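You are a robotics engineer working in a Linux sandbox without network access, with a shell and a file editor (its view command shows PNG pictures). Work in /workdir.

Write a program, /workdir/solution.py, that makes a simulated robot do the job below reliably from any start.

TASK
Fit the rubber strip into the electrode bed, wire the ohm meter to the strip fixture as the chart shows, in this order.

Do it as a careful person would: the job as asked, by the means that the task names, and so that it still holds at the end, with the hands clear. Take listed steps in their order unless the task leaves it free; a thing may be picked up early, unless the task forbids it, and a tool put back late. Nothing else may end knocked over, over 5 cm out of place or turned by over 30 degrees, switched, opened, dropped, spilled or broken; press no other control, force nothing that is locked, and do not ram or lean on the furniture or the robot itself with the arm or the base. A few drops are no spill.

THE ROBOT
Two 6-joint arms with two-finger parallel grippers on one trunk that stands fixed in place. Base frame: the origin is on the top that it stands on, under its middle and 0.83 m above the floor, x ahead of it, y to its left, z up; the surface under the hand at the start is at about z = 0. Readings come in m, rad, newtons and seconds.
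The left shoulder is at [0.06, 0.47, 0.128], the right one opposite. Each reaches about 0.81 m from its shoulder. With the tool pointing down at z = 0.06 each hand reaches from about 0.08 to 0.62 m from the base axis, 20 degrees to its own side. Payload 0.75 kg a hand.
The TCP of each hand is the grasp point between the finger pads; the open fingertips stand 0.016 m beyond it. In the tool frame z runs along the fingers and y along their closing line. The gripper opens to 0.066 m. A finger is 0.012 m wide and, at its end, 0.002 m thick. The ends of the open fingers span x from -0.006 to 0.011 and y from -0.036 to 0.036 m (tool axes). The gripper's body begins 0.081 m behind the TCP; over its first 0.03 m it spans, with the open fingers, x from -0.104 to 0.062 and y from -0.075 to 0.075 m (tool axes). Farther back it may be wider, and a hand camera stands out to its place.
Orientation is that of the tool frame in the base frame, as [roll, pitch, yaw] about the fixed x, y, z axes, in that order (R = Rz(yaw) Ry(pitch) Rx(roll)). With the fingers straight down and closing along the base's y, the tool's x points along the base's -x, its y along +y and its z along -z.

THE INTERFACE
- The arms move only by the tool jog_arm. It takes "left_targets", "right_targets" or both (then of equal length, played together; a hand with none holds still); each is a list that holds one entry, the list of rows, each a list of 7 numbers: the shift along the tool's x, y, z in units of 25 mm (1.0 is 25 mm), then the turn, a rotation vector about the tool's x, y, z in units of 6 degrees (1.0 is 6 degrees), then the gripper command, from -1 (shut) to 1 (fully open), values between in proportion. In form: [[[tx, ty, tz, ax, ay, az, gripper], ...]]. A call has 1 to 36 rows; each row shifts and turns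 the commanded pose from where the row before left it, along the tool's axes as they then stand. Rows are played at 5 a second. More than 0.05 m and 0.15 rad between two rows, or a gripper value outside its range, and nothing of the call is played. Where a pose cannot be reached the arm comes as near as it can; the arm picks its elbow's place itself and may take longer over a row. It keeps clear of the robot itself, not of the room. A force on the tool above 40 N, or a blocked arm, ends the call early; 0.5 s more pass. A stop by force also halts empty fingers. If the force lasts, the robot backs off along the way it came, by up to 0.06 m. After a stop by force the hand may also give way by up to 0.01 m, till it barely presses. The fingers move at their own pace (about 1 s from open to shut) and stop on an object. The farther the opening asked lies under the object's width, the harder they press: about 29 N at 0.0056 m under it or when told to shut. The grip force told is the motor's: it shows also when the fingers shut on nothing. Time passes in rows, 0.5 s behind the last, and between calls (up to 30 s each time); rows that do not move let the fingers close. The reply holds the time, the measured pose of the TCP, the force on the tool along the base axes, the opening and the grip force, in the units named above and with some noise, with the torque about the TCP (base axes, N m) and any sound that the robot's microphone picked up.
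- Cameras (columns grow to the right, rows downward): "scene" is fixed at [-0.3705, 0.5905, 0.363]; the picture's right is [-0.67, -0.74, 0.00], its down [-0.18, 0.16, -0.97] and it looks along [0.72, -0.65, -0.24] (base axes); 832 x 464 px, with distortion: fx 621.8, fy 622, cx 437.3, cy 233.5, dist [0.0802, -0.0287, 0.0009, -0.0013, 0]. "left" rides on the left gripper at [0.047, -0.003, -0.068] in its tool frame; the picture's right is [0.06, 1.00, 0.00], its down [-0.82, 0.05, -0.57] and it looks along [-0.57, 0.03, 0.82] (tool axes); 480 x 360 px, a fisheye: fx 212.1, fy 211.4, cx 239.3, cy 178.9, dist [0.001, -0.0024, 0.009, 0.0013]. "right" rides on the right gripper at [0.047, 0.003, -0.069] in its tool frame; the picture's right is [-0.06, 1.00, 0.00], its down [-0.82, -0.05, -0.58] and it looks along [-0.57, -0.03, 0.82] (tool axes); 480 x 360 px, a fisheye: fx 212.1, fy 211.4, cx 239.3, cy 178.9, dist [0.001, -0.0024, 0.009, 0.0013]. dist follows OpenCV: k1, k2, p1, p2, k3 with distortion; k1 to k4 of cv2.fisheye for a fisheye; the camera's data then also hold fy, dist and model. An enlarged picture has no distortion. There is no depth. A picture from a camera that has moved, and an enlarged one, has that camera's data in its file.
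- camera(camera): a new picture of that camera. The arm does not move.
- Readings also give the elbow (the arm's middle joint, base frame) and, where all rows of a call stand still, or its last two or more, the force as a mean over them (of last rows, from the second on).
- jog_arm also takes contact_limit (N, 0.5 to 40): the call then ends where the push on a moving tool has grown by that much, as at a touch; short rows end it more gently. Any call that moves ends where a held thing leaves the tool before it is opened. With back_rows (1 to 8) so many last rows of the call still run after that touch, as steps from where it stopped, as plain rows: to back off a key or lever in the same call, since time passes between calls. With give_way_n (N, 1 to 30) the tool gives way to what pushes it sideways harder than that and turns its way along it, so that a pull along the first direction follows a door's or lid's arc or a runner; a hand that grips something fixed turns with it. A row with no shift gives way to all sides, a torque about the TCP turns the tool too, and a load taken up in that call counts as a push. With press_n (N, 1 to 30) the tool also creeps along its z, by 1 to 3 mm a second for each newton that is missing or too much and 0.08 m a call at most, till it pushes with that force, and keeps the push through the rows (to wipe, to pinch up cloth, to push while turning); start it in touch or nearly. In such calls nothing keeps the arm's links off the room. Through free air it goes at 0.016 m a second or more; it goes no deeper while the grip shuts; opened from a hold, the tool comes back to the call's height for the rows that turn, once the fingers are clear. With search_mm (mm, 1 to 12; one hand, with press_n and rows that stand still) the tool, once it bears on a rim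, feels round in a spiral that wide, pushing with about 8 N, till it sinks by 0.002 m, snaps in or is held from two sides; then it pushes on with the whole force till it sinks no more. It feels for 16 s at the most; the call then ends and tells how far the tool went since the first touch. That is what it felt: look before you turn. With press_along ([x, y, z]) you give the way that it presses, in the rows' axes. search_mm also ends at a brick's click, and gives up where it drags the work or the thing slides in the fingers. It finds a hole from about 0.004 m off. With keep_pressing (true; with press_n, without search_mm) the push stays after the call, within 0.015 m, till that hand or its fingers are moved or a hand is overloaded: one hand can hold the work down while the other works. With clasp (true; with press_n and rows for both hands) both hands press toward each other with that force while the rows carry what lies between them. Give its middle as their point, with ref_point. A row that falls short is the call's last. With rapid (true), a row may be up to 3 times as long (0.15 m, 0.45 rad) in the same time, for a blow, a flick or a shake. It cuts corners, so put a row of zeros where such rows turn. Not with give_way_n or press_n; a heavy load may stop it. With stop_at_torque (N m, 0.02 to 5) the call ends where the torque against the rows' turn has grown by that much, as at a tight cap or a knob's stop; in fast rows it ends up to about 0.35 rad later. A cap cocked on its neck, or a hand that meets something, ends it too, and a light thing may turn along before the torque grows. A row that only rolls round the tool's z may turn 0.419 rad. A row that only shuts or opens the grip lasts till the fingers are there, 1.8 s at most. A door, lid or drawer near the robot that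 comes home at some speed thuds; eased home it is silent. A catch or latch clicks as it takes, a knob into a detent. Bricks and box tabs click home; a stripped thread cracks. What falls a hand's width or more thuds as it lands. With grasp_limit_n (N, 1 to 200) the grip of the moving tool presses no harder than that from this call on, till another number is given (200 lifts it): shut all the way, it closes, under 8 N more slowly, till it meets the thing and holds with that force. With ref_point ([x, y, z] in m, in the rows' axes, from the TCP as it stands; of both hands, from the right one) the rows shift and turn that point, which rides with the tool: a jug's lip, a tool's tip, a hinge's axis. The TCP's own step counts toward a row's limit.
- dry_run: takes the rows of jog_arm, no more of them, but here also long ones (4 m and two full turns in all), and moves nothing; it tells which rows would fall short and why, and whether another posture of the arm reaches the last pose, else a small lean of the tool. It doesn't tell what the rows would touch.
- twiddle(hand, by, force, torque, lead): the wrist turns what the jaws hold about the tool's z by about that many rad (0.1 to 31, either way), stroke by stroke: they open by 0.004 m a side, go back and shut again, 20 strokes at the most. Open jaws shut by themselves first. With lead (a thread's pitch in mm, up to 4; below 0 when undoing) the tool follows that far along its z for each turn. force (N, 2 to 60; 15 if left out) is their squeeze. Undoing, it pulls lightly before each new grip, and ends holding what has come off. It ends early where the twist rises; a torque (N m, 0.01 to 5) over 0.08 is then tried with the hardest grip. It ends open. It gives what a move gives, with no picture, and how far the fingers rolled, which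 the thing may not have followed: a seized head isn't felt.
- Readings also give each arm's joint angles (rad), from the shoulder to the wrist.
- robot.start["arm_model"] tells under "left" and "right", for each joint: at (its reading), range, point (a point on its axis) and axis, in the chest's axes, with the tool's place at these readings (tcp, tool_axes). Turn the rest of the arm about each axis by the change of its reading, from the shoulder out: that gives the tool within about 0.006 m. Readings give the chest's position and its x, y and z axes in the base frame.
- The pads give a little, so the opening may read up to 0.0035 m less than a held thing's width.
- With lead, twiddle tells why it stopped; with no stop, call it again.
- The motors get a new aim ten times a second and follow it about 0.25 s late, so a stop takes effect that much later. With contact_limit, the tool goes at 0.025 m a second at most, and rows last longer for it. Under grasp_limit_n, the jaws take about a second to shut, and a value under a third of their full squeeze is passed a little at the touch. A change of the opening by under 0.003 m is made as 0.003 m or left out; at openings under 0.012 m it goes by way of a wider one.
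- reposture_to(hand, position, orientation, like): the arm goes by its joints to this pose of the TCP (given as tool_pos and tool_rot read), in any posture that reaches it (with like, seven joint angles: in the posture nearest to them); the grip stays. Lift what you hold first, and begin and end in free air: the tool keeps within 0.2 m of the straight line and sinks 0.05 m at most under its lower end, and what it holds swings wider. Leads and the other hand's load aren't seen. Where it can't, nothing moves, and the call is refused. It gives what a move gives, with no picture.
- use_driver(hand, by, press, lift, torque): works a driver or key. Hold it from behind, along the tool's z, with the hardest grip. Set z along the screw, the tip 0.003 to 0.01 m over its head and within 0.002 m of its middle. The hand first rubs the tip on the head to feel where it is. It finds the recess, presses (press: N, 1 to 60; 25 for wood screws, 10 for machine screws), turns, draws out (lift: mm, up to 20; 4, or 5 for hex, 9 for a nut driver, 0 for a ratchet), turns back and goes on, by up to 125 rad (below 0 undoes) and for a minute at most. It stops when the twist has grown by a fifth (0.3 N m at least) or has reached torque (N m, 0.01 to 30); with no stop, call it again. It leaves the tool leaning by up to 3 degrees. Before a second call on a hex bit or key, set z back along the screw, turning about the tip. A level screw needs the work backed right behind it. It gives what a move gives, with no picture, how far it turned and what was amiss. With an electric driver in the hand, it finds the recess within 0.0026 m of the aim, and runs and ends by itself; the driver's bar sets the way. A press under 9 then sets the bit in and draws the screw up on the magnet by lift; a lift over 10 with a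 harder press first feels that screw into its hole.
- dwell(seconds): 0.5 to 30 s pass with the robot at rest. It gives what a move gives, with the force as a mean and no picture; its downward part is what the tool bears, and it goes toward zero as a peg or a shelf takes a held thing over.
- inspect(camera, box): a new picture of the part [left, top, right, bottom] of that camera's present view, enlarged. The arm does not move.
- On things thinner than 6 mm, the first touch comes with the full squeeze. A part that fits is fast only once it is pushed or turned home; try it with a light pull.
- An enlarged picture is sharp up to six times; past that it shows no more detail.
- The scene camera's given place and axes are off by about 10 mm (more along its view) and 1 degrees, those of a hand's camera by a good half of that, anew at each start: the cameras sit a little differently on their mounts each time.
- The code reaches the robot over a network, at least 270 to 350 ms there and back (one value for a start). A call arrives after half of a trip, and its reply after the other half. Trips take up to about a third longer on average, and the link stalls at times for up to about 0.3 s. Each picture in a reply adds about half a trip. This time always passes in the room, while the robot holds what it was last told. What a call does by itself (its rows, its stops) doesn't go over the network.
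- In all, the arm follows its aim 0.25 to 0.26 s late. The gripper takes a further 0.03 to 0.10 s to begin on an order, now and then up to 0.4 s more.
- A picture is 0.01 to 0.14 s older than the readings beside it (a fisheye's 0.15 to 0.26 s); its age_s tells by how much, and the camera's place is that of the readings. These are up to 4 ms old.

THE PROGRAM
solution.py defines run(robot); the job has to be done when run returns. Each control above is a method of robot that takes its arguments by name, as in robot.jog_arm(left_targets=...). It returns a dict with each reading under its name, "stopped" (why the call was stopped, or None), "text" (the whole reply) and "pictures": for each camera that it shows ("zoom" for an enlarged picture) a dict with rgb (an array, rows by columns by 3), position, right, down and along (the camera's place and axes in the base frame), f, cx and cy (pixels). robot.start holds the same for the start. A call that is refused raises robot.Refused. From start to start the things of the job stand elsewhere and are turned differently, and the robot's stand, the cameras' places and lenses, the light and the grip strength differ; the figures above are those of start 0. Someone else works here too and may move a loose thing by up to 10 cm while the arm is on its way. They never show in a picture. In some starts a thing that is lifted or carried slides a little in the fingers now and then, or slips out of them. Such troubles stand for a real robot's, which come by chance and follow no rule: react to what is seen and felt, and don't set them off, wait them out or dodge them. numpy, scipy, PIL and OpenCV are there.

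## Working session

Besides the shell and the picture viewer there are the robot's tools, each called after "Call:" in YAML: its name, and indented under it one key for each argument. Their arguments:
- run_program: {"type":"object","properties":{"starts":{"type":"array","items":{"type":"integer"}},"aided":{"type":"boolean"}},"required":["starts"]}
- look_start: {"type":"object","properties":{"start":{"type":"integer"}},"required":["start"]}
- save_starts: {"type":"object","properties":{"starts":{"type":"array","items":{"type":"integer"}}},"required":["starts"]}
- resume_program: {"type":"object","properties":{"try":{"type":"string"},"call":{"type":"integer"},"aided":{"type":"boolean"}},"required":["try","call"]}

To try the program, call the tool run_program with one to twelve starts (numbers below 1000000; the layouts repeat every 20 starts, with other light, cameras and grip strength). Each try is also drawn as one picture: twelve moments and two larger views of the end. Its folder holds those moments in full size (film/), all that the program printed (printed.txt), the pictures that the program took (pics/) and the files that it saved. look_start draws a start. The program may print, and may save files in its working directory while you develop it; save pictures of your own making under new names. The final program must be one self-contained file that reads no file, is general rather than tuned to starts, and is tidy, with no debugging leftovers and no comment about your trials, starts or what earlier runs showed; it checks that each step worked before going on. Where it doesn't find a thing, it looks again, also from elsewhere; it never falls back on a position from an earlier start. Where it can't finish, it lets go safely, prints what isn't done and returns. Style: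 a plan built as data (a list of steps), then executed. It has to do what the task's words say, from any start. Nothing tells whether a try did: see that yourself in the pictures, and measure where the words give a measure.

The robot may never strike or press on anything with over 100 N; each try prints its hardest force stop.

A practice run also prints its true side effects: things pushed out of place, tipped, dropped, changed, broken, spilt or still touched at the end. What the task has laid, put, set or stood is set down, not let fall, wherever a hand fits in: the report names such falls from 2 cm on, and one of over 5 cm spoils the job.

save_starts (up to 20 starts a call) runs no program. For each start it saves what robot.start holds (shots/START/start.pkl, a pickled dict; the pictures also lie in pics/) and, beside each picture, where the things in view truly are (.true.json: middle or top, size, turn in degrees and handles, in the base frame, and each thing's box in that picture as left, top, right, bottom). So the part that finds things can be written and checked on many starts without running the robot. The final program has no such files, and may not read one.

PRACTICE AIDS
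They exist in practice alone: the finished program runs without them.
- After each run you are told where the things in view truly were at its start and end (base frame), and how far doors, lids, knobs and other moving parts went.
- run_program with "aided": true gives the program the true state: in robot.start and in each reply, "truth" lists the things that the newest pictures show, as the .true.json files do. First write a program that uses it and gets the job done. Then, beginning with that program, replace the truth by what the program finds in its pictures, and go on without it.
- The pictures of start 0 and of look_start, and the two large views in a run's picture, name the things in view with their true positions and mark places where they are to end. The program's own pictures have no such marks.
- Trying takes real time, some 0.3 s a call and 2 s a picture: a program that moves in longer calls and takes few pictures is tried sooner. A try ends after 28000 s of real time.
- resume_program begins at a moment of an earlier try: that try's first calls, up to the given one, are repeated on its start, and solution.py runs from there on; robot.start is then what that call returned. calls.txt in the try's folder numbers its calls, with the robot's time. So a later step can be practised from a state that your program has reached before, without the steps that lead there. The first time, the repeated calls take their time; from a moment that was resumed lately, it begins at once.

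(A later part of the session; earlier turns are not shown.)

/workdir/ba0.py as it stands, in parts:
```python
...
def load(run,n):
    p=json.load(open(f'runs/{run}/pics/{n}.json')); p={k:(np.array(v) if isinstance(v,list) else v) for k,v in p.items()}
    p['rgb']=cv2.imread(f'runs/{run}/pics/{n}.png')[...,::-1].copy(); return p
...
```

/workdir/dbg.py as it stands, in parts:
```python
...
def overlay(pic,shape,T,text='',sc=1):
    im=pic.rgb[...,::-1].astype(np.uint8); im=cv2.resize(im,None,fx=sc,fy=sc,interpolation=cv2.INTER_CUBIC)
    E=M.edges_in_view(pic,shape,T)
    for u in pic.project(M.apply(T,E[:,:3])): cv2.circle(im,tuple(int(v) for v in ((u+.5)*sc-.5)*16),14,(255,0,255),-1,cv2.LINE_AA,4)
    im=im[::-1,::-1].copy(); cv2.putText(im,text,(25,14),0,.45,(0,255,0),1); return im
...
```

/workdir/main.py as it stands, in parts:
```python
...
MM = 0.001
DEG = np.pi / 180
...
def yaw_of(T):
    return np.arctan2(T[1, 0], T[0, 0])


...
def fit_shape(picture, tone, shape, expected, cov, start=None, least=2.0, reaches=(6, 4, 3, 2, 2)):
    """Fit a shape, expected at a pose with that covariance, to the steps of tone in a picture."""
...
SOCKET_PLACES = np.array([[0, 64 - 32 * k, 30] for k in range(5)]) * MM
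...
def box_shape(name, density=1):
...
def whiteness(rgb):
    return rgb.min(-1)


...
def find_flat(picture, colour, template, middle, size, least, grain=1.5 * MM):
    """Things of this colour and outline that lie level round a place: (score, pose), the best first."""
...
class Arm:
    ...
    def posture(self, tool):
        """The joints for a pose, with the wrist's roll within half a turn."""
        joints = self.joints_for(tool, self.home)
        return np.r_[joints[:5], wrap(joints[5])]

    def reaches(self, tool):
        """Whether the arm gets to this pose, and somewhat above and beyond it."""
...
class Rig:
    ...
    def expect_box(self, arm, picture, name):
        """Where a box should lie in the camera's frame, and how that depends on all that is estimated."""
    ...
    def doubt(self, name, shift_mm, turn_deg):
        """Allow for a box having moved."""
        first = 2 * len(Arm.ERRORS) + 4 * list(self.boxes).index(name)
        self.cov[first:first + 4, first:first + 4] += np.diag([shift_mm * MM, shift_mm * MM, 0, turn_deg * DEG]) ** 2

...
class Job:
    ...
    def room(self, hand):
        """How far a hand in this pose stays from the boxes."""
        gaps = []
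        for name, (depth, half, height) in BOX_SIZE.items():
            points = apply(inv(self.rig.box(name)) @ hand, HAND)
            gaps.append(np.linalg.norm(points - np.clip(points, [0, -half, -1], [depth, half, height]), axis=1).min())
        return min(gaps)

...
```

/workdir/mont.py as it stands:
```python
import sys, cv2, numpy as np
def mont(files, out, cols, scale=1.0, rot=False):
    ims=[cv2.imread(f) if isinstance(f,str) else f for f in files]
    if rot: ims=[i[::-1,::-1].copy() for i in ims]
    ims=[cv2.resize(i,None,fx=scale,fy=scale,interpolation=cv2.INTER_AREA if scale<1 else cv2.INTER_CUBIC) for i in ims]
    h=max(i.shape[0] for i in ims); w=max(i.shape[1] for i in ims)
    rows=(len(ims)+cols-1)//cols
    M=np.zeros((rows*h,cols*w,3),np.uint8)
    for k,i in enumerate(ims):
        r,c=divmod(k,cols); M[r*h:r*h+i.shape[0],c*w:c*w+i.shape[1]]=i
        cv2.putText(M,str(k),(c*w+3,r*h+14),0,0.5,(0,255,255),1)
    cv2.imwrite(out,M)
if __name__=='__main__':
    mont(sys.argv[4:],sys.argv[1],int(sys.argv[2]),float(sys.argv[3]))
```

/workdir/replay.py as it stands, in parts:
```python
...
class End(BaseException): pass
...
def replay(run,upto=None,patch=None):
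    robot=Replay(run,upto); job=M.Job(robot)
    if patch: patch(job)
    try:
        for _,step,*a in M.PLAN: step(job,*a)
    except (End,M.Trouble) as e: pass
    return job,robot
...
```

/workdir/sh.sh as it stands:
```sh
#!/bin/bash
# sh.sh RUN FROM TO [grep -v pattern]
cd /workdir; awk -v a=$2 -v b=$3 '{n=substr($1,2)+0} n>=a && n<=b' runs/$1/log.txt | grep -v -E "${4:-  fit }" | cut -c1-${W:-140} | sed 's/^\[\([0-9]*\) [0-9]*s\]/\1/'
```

View /workdir/v/a.png

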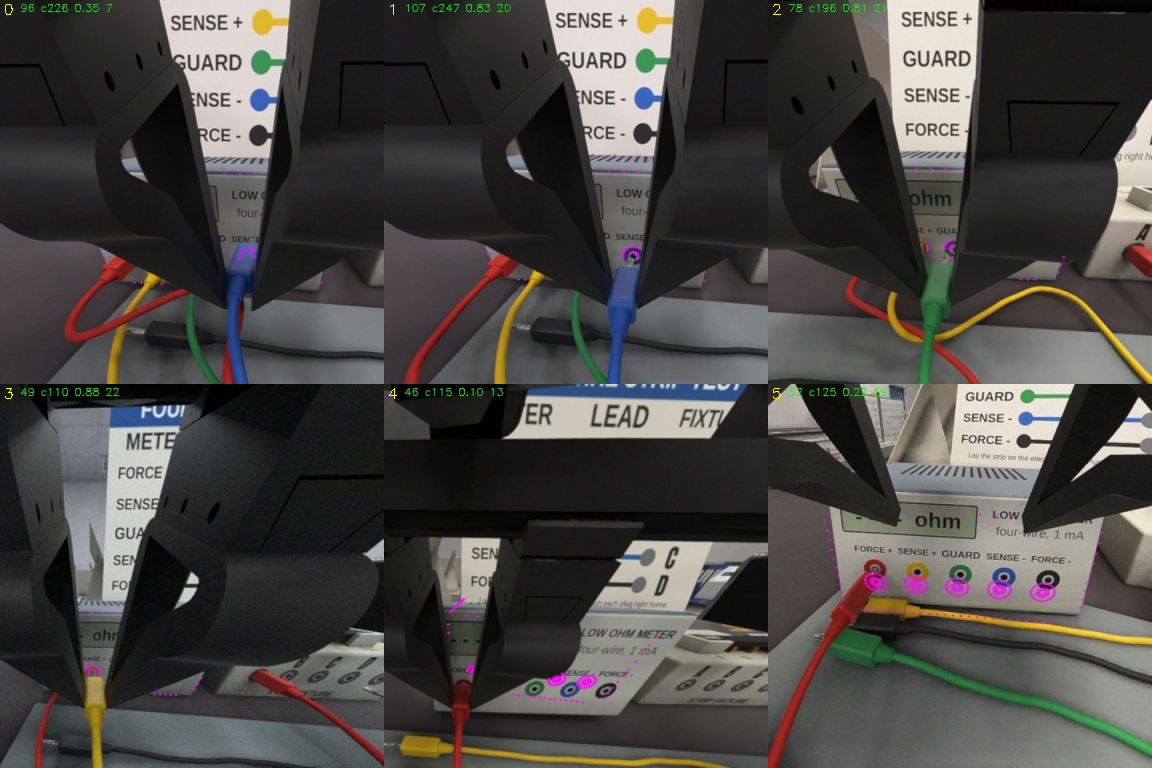

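```bash
cd /workdir && ./sh.sh 023_start107 14 42 xxx | head -40; cat > x_room.py <<'E'
import sys
from replay import *
def patch(job):
    fc=job.first_clear
    def f(arm,hands):
        hands=list(hands)
        try: return fc(arm,hands)
        except M.Trouble:
            for h in hands[:8]:
                try: j=arm.posture(h); m=np.degrees(np.minimum(j-arm.chain.low,arm.chain.high-j))
                except M.Trouble: m=None
                print(arm.side,h[:3,3]*1000,'z',h[:3,2],'x',h[:3,0],'room %.0f'%(job.room(h)*1000),arm.reaches(h),m)
            print('err',np.degrees(arm.errors[:6]),'range',np.degrees(arm.chain.low),np.degrees(arm.chain.high)); raise End()
    job.first_clear=f
replay(sys.argv[1],patch=patch)
E
python3 x_room.py 023_start107 & python3 x_room.py 023_start119 > /tmp/o; wait; cat /tmp/o
```

```text
14   fit 18 box_shape share 0.97 n 345 d [-0.48  1.    1.22] [0.13 0.11 0.06] sd [0.15 0.09 0.18] [0.16 0.16 0.1 ]
16   fit 19 box_shape share 0.95 n 272 d [-1.08  0.27 -0.28] [-0.16  0.16 -0.15] sd [0.2  0.11 0.22] [0.18 0.18 0.16]
17   fit 20 box_shape share 0.94 n 395 d [-0.78 -0.05 -0.15] [0.04 0.02 0.12] sd [0.16 0.07 0.14] [0.12 0.15 0.1 ]
19   fit 21 box_shape share 0.91 n 192 d [-0.32 14.13 -0.56] [0.11 0.44 1.96] sd [0.31 0.4  0.19] [0.09 0.14 0.15]
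20   fit 22 box_shape share 0.99 n 83 d [ 0.43  3.   -0.56] [0.08 0.19 0.06] sd [0.43 0.51 0.3 ] [0.11 0.15 0.26]
23 > grasp strip
25   fit 23 Strip share 0.82 n 126 d [16.03 -5.92 -1.3 ] [-1.81 -8.97  2.66] sd [0.23 0.18 1.25] [3.1  0.97 0.14]
25 PRINT Starting over: there is no room for the right hand
26 > search strip
30   fit 24 Strip share 0.35 n 40 d [-11.61   5.21   2.9 ] [ 1.75 -0.4  17.02] sd [4.89 0.11 3.82] [2.39 2.71 0.25]
30   fit 25 Strip share 0.42 n 54 d [-1.32  3.93 -2.49] [-1.84 -2.36 -5.77] sd [4.21 0.43 4.1 ] [2.1  1.87 0.23]
30   fit 26 Strip share 0.42 n 52 d [ 8.57 10.55 -6.08] [-0.44 -0.67 -4.16] sd [4.42 0.15 4.43] [2.62 1.09 0.12]
31   fit 27 Strip share 0.35 n 41 d [-3.27  5.16 -5.46] [ 0.02 -0.52  0.15] sd [5.2  0.84 4.01] [3.33 1.04 0.23]
31   fit 28 Strip share 0.42 n 52 d [ 8.9  -7.78  1.87] [  0.33   2.14 -16.12] sd [4.4  0.14 4.19] [2.6  1.05 0.11]
31   fit 29 Strip share 0.26 n 31 d [-4.88 12.39  9.59] [-1.38  0.88 -2.85] sd [5.89 0.18 3.49] [3.42 2.83 0.26]
32   fit 30 Strip share 0.39 n 50 d [3.6  1.09 1.25] [-0.52 -0.02 -5.95] sd [4.31 0.68 5.1 ] [3.92 2.91 0.39]
33   fit 31 Strip share 0.43 n 56 d [-0.81  6.12  1.64] [-0.14  1.35 -4.06] sd [4.03 0.17 4.41] [3.11 1.09 0.11]
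33   fit 32 Strip share 0.42 n 53 d [-1.8  -7.81  0.52] [  0.34  -1.41 -10.06] sd [4.27 0.18 4.62] [3.21 1.16 0.11]
34   fit 33 Strip share 0.13 n 16 d [ 1.12 -3.19  1.9 ] [-0.35  0.1   2.63] sd [4.61 1.11 3.12] [3.91 2.71 1.01]
34   fit 34 Strip share 0.42 n 52 d [-1.81  5.76  1.82] [-0.25  0.85 -4.05] sd [4.32 0.15 4.6 ] [2.82 1.14 0.11]
34   fit 35 Strip share 0.41 n 52 d [13.46 11.83 -5.1 ] [-0.5   1.71 -4.04] sd [4.26 0.18 4.64] [3.21 1.17 0.11]
35   fit 36 Strip share 0.43 n 68 d [-7.31 -5.45 -6.79] [13.1   2.33  3.8 ] sd [1.58 2.72 3.2 ] [2.04 2.   1.62]
35   fit 37 Strip share 0.24 n 39 d [-4.    3.03 -2.29] [-0.9  -0.6   2.42] sd [0.49 0.9  1.82] [3.52 2.49 1.22]
36   fit 38 Strip share 0.38 n 46 d [-0.14 -7.92 -0.37] [ 0.25  0.34 -9.98] sd [4.43 0.12 4.39] [1.9  1.26 0.13]
36   fit 39 Strip share 0.26 n 30 d [ 1.66  7.21 -6.05] [ 0.7  -0.21  7.91] sd [6.94 0.26 3.7 ] [3.32 2.84 0.27]
36   fit 40 Strip share 0.40 n 47 d [ 1.09 -7.86 -1.72] [ 0.71  2.37 -9.99] sd [4.66 0.12 4.31] [1.79 1.19 0.13]
37   fit 41 Strip share 0.40 n 49 d [-0.29 -7.87 -2.39] [-1.14  1.82 -9.94] sd [4.57 0.15 4.35] [2.21 1.21 0.13]
37   fit 42 Strip share 0.40 n 50 d [13.17  7.23 -7.9 ] [ 1.25 -0.19  2.04] sd [4.4  0.14 4.42] [1.9  1.23 0.14]
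37   fit 43 Strip share 0.39 n 50 d [5.27 5.08 1.25] [ -4.26  -0.1  -11.93] sd [3.74 0.35 5.38] [1.74 2.95 0.26]
38   fit 44 Strip share 0.37 n 44 d [ 1.12 -7.91  0.01] [ 0.12  0.62 -9.94] sd [4.47 0.14 4.38] [2.35 1.27 0.13]
38   fit 45 Strip share 0.23 n 26 d [-0.78  6.56 -2.11] [-0.4   0.18 13.97] sd [6.97 0.24 3.81] [3.23 2.87 0.29]
38   fit 46 Strip share 0.28 n 33 d [ 0.05  6.05 -7.12] [-4.27 -1.71 13.85] sd [8.   0.24 4.5 ] [3.29 2.89 0.29]
39   fit 47 Strip share 0.69 n 108 d [ 7.8   4.88 10.33] [-9.46 -1.35  2.85] sd [0.55 1.69 3.08] [2.89 2.15 1.15]
39   fit 48 Strip share 0.68 n 109 d [26.09 -2.35  6.15] [-11.9   -5.79  -5.77] sd [0.31 0.61 1.2 ] [1.97 2.07 1.02]
39   fit 49 Strip share 0.66 n 105 d [5.95 1.66 8.13] [-10.93  -0.95   2.54] sd [0.33 0.91 1.79] [2.15 2.21 1.1 ]
40   fit 50 Strip share 0.68 n 109 d [6.76 2.09 6.72] [-11.39  -1.56   2.87] sd [0.4  0.83 1.64] [2.2  2.2  1.08]
40   fit 51 Strip share 0.81 n 108 d [-3.63  5.64 11.26] [-8.79 -1.94  8.87] sd [0.53 1.84 3.27] [2.93 2.28 1.25]
41 > grasp strip
right [ 334.8  -203.16   29.49] z [-0.01  0.26 -0.97] x [ 0.05 -0.96 -0.26] room 1 True [138.68  59.09  60.65 152.19  82.55 103.93]
right [ 334.73 -201.75   29.49] z [ 0.01 -0.26 -0.97] x [-0.05  0.96 -0.26] room 1 True [126.54  48.69  77.17 168.43  57.82  36.43]
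right [ 336.99 -203.05   29.33] z [-0.15  0.25 -0.96] x [ 0.01 -0.97 -0.26] room 1 True [141.19  55.16  66.19 148.87  73.16 101.8 ]
right [ 332.54 -201.86   29.33] z [ 0.15 -0.25 -0.96] x [-0.01  0.97 -0.26] room 1 True [123.51  51.47  72.1  161.73  63.74  28.12]
right [ 332.61 -203.26   29.33] z [ 0.12  0.27 -0.96] x [ 0.08 -0.96 -0.26] room 1 True [135.8   62.42  55.27 157.34  92.18 108.27]
right [ 336.92 -201.65   29.33] z [-0.12 -0.27 -0.96] x [-0.08  0.96 -0.26] room 0 True [129.29  45.25  82.55 173.9   51.12  43.15]
err [ 1.09  0.57  0.11 -4.63  0.45  3.23] range [-175. -104.    2. -175. -105. -175.] [175.  70. 178. 175. 126. 175.]
Starting over: the meter isn't where it was
Starting over: the meter isn't where it was
Starting over: the meter isn't where it was
left [291.12 260.27  41.32] z [ 0.21 -0.01 -0.98] x [-0.98  0.04 -0.21] room 4 True [126.32  71.87  46.07 159.17  82.23 117.49]
left [291.19 262.23  41.14] z [ 0.21 -0.18 -0.96] x [-0.98  0.   -0.21] room 2 True [131.87  75.62  40.85 171.17  91.85 130.16]
left [291.26 264.13  40.63] z [ 0.2  -0.34 -0.92] x [-0.98 -0.04 -0.2 ] room 2 True [138.31  77.82  35.95 156.44  99.1  153.96]
left [291.05 258.3   41.15] z [ 0.22  0.16 -0.96] x [-0.98  0.07 -0.21] room 2 True [121.72  67.05  51.44 152.41  72.18 110.7 ]
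left [291.32 265.92  39.8 ] z [ 0.19 -0.5  -0.85] x [-0.98 -0.07 -0.18] room 1 True [145.42  77.96  31.57 123.38  99.99 160.72]
err [-0.09  0.28 -0.13  1.74 -1.85 -1.24] range [-175. -104.    2. -175. -105. -175.] [175.  70. 178. 175. 126. 175.]
```

```bash
cd /workdir && python3 mont.py v/a.png 3 0.8 runs/023_start107/fits/021_* runs/023_start107/fits/023_* runs/023_start107/fits/051_* runs/023_start107/fits/024_* runs/023_start107/fits/047_* $(ls runs/023_start107/pics/*right.png | sed -n 3p); ls runs/023_start107/pics | head -40 | tr '\n' ' '
```

```text
000_left.json 000_left.png 000_right.json 000_right.png 000_scene.json 000_scene.png 002_zoom.json 002_zoom.png 003_left.json 003_left.png 004_zoom.json 004_zoom.png 006_right.json 006_right.png 009_zoom.json 009_zoom.png 010_zoom.json 010_zoom.png 012_zoom.json 012_zoom.png 013_zoom.json 013_zoom.png 016_zoom.json 016_zoom.png 017_zoom.json 017_zoom.png 020_zoom.json 020_zoom.png 021_zoom.json 021_zoom.png 024_zoom.json 024_zoom.png 025_zoom.json 025_zoom.png 028_right.json 028_right.png 032_zoom.json 032_zoom.png 036_left.json 036_left.png 
```

View /workdir/v/a.png

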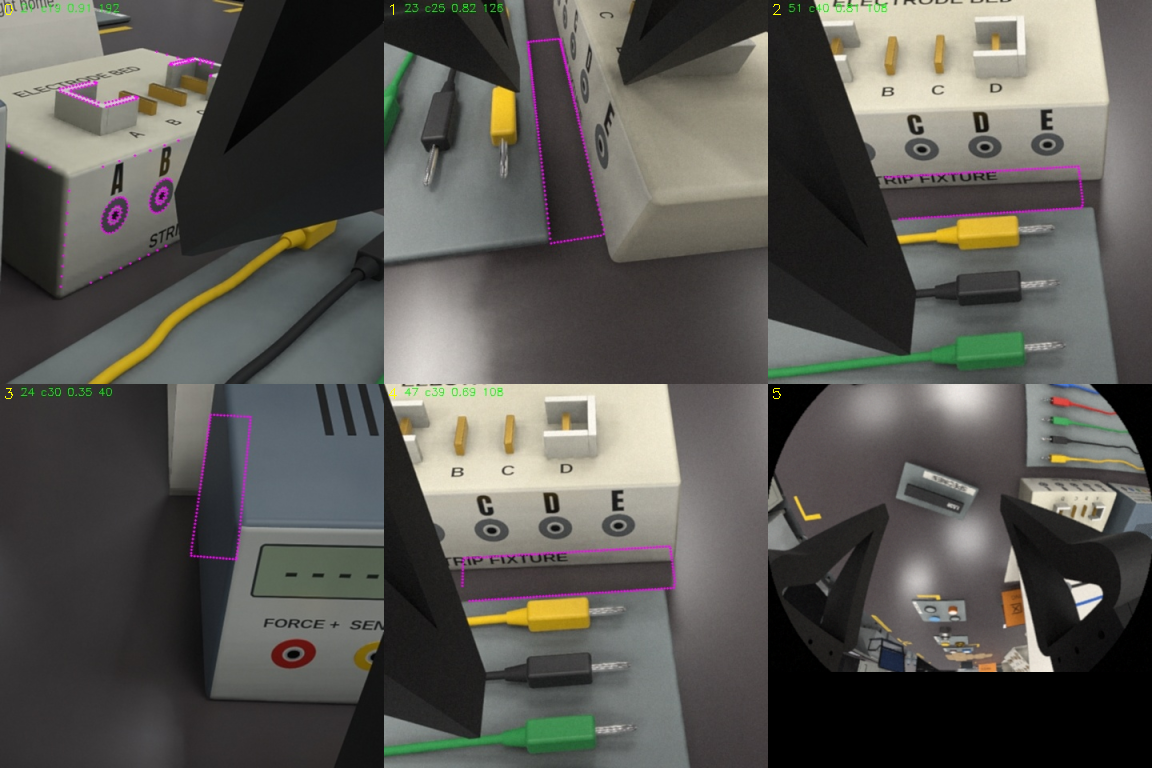

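```bash
cd /workdir && grep "home? strip" runs/023_start106/log.txt | cut -c1-120; ./sh.sh 023_start108 66 86; W=110 ./sh.sh 023_start119 180 202 'box_shape|run_up'; cat > x_strip.py <<'E'
import sys,glob
from replay import *
out=[]
for d in sorted(glob.glob('runs/023*')+glob.glob('runs/018*')):
    def patch(job):
        def spot(thing,pic,middle,size):
            out.append((d,pic,middle,size,job.rig.robot.start['truth'],dict(job.rig.boxes))); raise End()
        job.spot=spot
    replay(d[5:],30,patch)
pickle.dump(out,open('ck/strips.pkl','wb'))
E
python3 x_strip.py; cat > t_strip3.py <<'E'
from replay import *
for d,pic,middle,size,truth,boxes in pickle.load(open('ck/strips.pkl','rb')):
    t=[x for x in truth if x['name']=='rubber strip'][0]['centre']
    f=M.find_flat(pic,'black',M.STRIP_TEMPLATE,middle,(size,size),.3)
    print(d[5:],['%.2f@%.0f'%(s,1000*np.linalg.norm(T[:2,3]-t[:2])) for s,T in f])
E
python3 t_strip3.py
```

```text
[43 85s]   home? strip fast False -> True  -0.0  -0.2   0.4   0.9   0.1   0.0 [[0.388, -0.161, 0.07]]
[134 232s]   home? strip fast False -> True   0.0  -0.3   0.5   1.2   0.1   0.0 [[0.391, -0.159, 0.07]]
[185 315s]   home? strip fast False -> True   0.0  -0.3   0.5   1.3   0.1   0.0 [[0.392, -0.158, 0.07]]
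[331 584s]   home? strip fast False -> False   0.0  -1.4  -7.6  16.8  -0.2  -0.2 [[0.404, -0.168, 0.07]]
[421 715s]   home? strip fast False -> True   0.0  -0.2   0.5   1.1  -0.0  -0.0 [[0.404, -0.167, 0.07]]
[475 793s]   home? strip fast False -> True   0.0  -0.2   0.5   1.1  -0.1  -0.0 [[0.41, -0.171, 0.07]]
[527 866s]   home? strip fast False -> False  -0.0  -0.8  -8.7   8.7   0.1  -0.1 [[0.418, -0.173, 0.07]]
66 > enter red plug for FORCE + red plug for A
67   run_up left [-0.58 -1.61 -0.76] F [-3.3  3.   0. ] right [ 0.95  0.52 -0.19] F [-3.5 -6.2 -0.5]
68   run_up left [-1.18  0.61 -0.26] F [-2.5  2.1  0.3]
68 > drive red plug for FORCE +  -3.7   0.6  -0.2   0.0  -0.1   0.0 J3 2.19 roll 0
69   F  0.0 goal  3.0   3.5  -0.7  -0.1  -0.1   0.0  -0.2 [-1.9  1.5 -0.1]  
70   F  3.0 goal  6.5   5.4  -0.9   0.1   0.1   0.4  -0.4 [-6.7  2.3 -3.3]  
71   F  3.0 goal  8.4   6.2  -1.0  -0.1  -0.1   0.2  -0.1 [-6.4  1.8 -0.9]  
72   F  6.0 goal  9.2   9.6  -0.8   0.0  -0.5  -0.1   0.1 [-6.2 -1.2 -3. ]  
73   F  6.0 goal 12.5  12.3  -1.0  -0.1  -0.2  -0.2  -0.2 [-9.2  2.1 -1.1]  
74   F  9.0 goal 13.0  12.8  -1.0   0.0   0.0  -0.1  -0.3 [-10.4  -1.   -4.9]  
75   F 12.0 goal 13.1  12.9  -1.1   0.0   0.2  -0.1  -0.4 [-12.7  -0.2  -5.3]  
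76   F 13.5 goal 13.2  13.5  -0.4   0.2   0.2  -0.1  -0.1 [-11.7  -3.7  -3.5]  
77   F 15.0 goal 13.8  13.9  -0.5   0.1   0.1   0.0  -0.2 [-14.5  -2.3  -2.5]  
78   F 16.5 goal 14.2  17.1   2.4   0.2   0.1  -0.0   0.4 [-15.6  -0.1  -3.7]  
79 > drive red plug for A  -0.6   1.2  -0.7  -0.2   0.2  -0.2 J3 1.25 roll 0
80   F  0.0 goal  3.0   1.6  -0.1  -0.5  -0.3   0.2  -0.3 [-2.4 -6.2  0.5]  
81   F  3.0 goal  4.8   1.6   0.4  -0.6  -0.2   0.2  -0.1 [-5.3  2.2  5.7]  
82   F  6.0 goal  4.8   1.4   1.0  -1.0   0.1   0.1   0.2 [-6.7  4.5  2.7]  
83   F  9.0 goal  4.6   1.5   1.1  -0.9   0.2   0.1   0.2 [-8.9  4.3  2.5]  
182 > release green plug for GUARD green plug for E
185 > find_boxes
187 > advance_lead green plug for GUARD green plug for E
187 > grasp green plug for GUARD green plug for E
189   fit 87 Plug share 0.99 n 123 d [-7.84  0.96  6.22] [-6.67 -6.57  0.49] sd [0.2  0.09 0.23] [0.74 
190   fit 88 Plug share 1.00 n 119 d [ 3.13  0.25 -2.88] [-0.34 -2.12  0.38] sd [0.29 0.09 0.28] [0.72 
197   fit 89 Plug share 1.00 n 58 d [ 0.51 -1.58 -0.39] [5.72 1.16 0.54] sd [0.34 0.08 0.18] [0.79 1.04
198   fit 90 Plug share 1.00 n 51 d [ 0.72 -3.96  0.99] [0.23 1.22 0.51] sd [0.54 0.08 0.28] [0.76 1.03
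198 > aim_plugs green plug for GUARD green plug for E
200 PRINT Starting over: the meter isn't where it was
018_start14 ['0.76@6', '0.51@23', '0.38@139', '0.33@41']
018_start19 ['0.73@6', '0.49@26', '0.41@92', '0.39@169']
018_start2 ['0.81@11', '0.56@25', '0.55@177', '0.43@139']
018_start5 ['0.79@10', '0.51@28', '0.49@192', '0.45@235']
023_start100 ['0.74@9', '0.46@218', '0.38@29', '0.35@19']
023_start101 ['0.76@14', '0.50@229', '0.50@33', '0.48@179']
023_start103 ['0.78@4', '0.47@23', '0.37@204', '0.37@151']
023_start104 ['0.70@16', '0.41@28', '0.38@148', '0.33@148']
023_start106 ['0.66@20', '0.50@245', '0.50@203', '0.38@259']
023_start107 ['0.75@189', '0.71@10', '0.62@208', '0.45@33']
023_start108 ['0.81@4', '0.54@22', '0.47@180', '0.39@18']
023_start109 ['0.77@8', '0.51@27', '0.35@177', '0.33@45']
023_start114 ['0.83@6', '0.57@24', '0.41@141', '0.39@205']
023_start119 ['0.69@6', '0.49@96', '0.37@168', '0.37@45']
```

```bash
cd /workdir && grep -h -A3 "> grasp strip" runs/023*/log.txt runs/018*/log.txt | grep "Strip share" | awk '{printf "%s/%s ", $7,$9}' | cut -c1-600; echo; cat > x_wide.py <<'E'
import sys,copy
from replay import *
out=[]; fb=M.find_box; J=[]
def find_box(pic,name):
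    job=J[0]
    if job.rig.boxes[name].any():
        r=job.rig.robot; job.rig.robot=None; out.append((sys.argv[1],r.n,copy.deepcopy(job),pic,name,r.truth)); job.rig.robot=r
        if len(out)>=4: raise End()
    return fb(pic,name)
M.find_box=find_box
replay(sys.argv[1],None,J.append)
pickle.dump(out,open(f'ck/wide_{sys.argv[1]}.pkl','wb')); print(sys.argv[1],[(o[1],o[4]) for o in out])
E
(python3 x_wide.py 023_start100; python3 x_wide.py 023_start109;python3 x_wide.py 023_start103) 2>&1 | grep -v Starting & (python3 x_wide.py 023_start101; python3 x_wide.py 023_start108) 2>&1 | grep -v Starting; wait
```

```text
1.00/138 1.00/153 0.94/103 0.99/132 0.97/95 0.99/135 0.95/96 1.00/151 1.00/104 0.33/37 0.80/105 0.80/105 0.83/116 0.24/28 0.80/107 0.79/110 0.80/107 0.82/126 0.76/110 0.64/84 0.85/131 0.33/38 0.18/20 0.31/36 0.82/130 0.79/125 0.28/32 0.31/36 0.29/34 0.28/32 0.95/130 0.93/99 0.99/138 0.93/99 0.77/108 0.91/124 1.00/136 0.93/95 0.92/140 0.91/98 1.00/135 0.95/98 0.77/119 0.92/132 1.00/134 0.96/95 

023_start100 [(705, 'fixture'), (707, 'fixture'), (709, 'fixture'), (711, 'fixture')]
023_start109 [(114, 'meter'), (128, 'meter'), (144, 'meter'), (158, 'meter')]
023_start103 [(234, 'meter'), (255, 'meter'), (274, 'meter'), (294, 'meter')]
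023_start101 [(699, 'fixture'), (701, 'fixture'), (703, 'fixture'), (705, 'fixture')]
023_start108 [(125, 'meter')]
```

```bash
cd /workdir && cat > t_wide.py <<'E'
import glob,copy,dbg
from replay import *
from main import *
import mont
def shape_for(name,filled):
    base=box_shape(name,1)
    def shape(eye):
        e=base(eye)
        for k in filled: e=e[np.linalg.norm(e[:,:3]-SOCKET_PLACES[k],axis=1)>9*MM]
        return e
    return shape
rng=np.random.default_rng(1); ims=[]
for f in sorted(glob.glob('ck/wide_*')):
    for run,n,job0,pic,name,truth in pickle.load(open(f,'rb')):
        res=[]
        for trial in range(4):
            job=copy.deepcopy(job0); rig=job.rig; arm=[a for a in rig.arms if job.works_on[a]==name][0]
            if trial: a=rng.uniform(0,6.3); rig.boxes[name]=rig.boxes[name]+[.08*np.cos(a),.08*np.sin(a),0,rng.normal()*.1]
            filled=[int(np.argmin(np.abs(SOCKET_PLACES[:,1]-t.seat[1,3]))) for t in job.things[1:] if t.box==name and t.placed]
            rig.doubt(name,50,12); e,j,cov=rig.expect_box(arm,pic,name); sh=shape_for(name,filled)
            fit=fit_shape(pic,whiteness(pic.rgb),sh,e,cov); T=pic.eye@fit.T
            res.append('%.2f/%d (%.0f %.0f %.0f)'%(fit.share,fit.count,*T[:2,3]*1000,yaw_of(T)/DEG))
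            if trial==0: ims.append(dbg.overlay(pic,sh,fit.T))
        print(run,n,name,filled,res)
mont.mont(ims[::2],'v/a.png',3,.8)
E
python3 t_wide.py
```

```text
Traceback (most recent call last):
  File "/workdir/t_wide.py", line 17, in <module>
    job=copy.deepcopy(job0); rig=job.rig; arm=[a for a in rig.arms if job.works_on[a]==name][0]
        ^^^^^^^^^^^^^
AttributeError: 'function' object has no attribute 'deepcopy'
```

View /workdir/v/a.png

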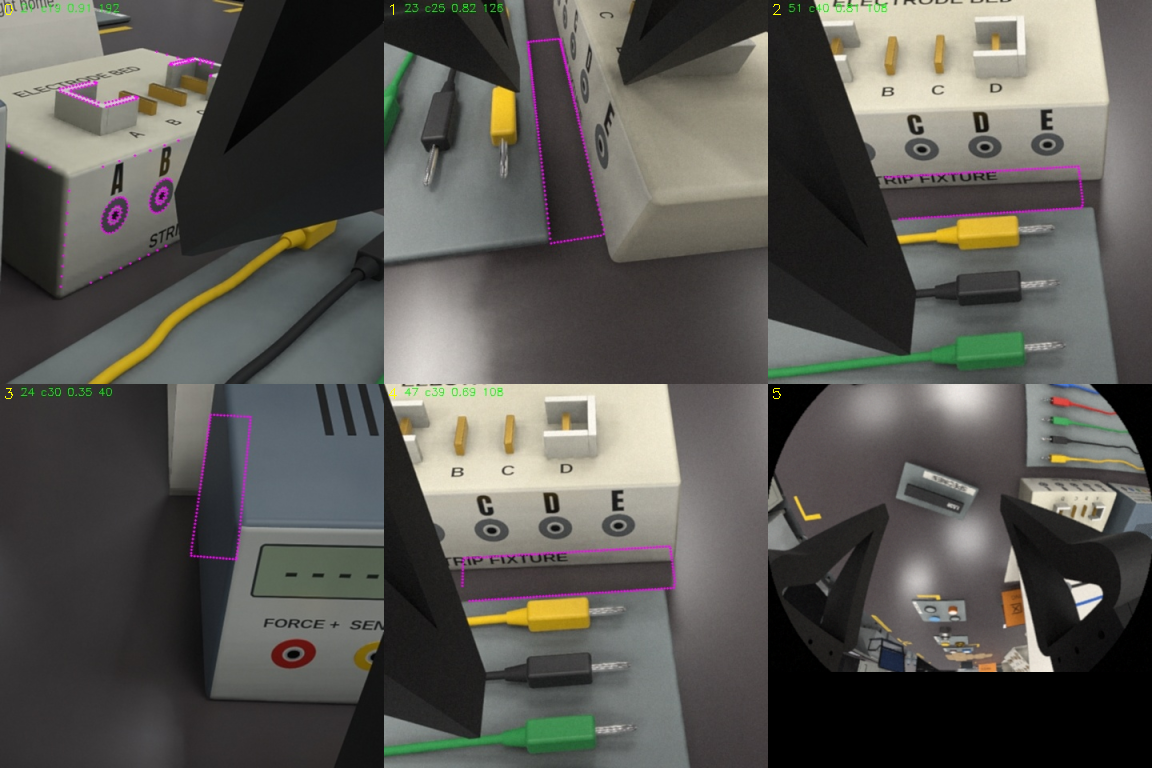

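```bash
cd /workdir && sed -i 's/^import mont/import mont; from copy import deepcopy/; s/copy.deepcopy/deepcopy/' t_wide.py && python3 t_wide.py
```

```text
023_start100 705 fixture [0, 1] ['0.64/218 (416 -104 31)', '0.64/217 (416 -104 31)', '0.64/219 (416 -104 31)', '0.64/218 (416 -104 31)']
023_start100 707 fixture [0, 1] ['0.65/221 (414 -104 31)', '0.65/220 (414 -104 31)', '0.65/221 (414 -104 31)', '0.64/219 (414 -104 31)']
023_start100 709 fixture [0, 1] ['0.68/232 (416 -104 31)', '0.69/233 (416 -104 31)', '0.68/232 (416 -104 31)', '0.68/231 (416 -104 31)']
023_start100 711 fixture [0, 1] ['0.68/227 (417 -104 31)', '0.68/227 (418 -104 31)', '0.68/227 (417 -104 31)', '0.68/227 (417 -104 31)']
023_start101 699 fixture [0, 1, 4] ['0.64/190 (400 -184 39)', '0.64/189 (400 -184 39)', '0.64/190 (399 -184 39)', '0.64/190 (400 -184 39)']
023_start101 701 fixture [0, 1, 4] ['0.66/171 (400 -183 39)', '0.66/171 (400 -183 39)', '0.66/171 (400 -183 39)', '0.53/62 (406 -191 46)']
023_start101 703 fixture [0, 1, 4] ['0.65/192 (399 -184 39)', '0.65/193 (399 -184 39)', '0.65/193 (399 -184 39)', '0.65/193 (399 -184 39)']
023_start101 705 fixture [0, 1, 4] ['0.62/167 (399 -184 39)', '0.62/167 (399 -183 39)', '0.62/167 (399 -183 39)', '0.62/167 (399 -184 39)']
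023_start103 234 meter [0, 1, 2] ['0.89/153 (304 211 0)', '0.89/153 (304 211 0)', '0.89/153 (304 211 0)', '0.89/153 (304 211 0)']
023_start103 255 meter [0, 1, 2] ['0.88/152 (304 210 0)', '0.88/152 (304 210 0)', '0.88/152 (304 210 0)', '0.88/152 (304 210 0)']
023_start103 274 meter [0, 1, 2] ['0.89/153 (304 210 0)', '0.89/153 (304 210 0)', '0.88/152 (304 210 0)', '0.89/153 (304 210 0)']
023_start103 294 meter [0, 1, 2] ['0.88/151 (304 210 0)', '0.87/150 (304 210 0)', '0.87/150 (304 210 0)', '0.88/151 (304 210 0)']
023_start108 125 meter [] ['0.72/220 (305 196 3)', '0.72/219 (305 196 3)', '0.48/146 (310 131 3)', '0.57/173 (308 164 3)']
023_start109 114 meter [] ['0.39/120 (309 182 6)', '0.42/124 (373 153 7)', '0.41/124 (309 182 6)', '0.36/108 (309 183 6)']
023_start109 128 meter [] ['0.61/186 (292 183 8)', '0.63/193 (291 183 9)', '0.63/193 (291 183 9)', '0.61/184 (291 184 9)']
023_start109 144 meter [] ['0.68/206 (289 184 9)', '0.69/209 (289 184 9)', '0.69/211 (289 184 9)', '0.69/210 (289 184 9)']
023_start109 158 meter [] ['0.70/214 (289 184 9)', '0.71/216 (289 184 9)', '0.71/215 (289 184 9)', '0.70/214 (289 184 9)']
```

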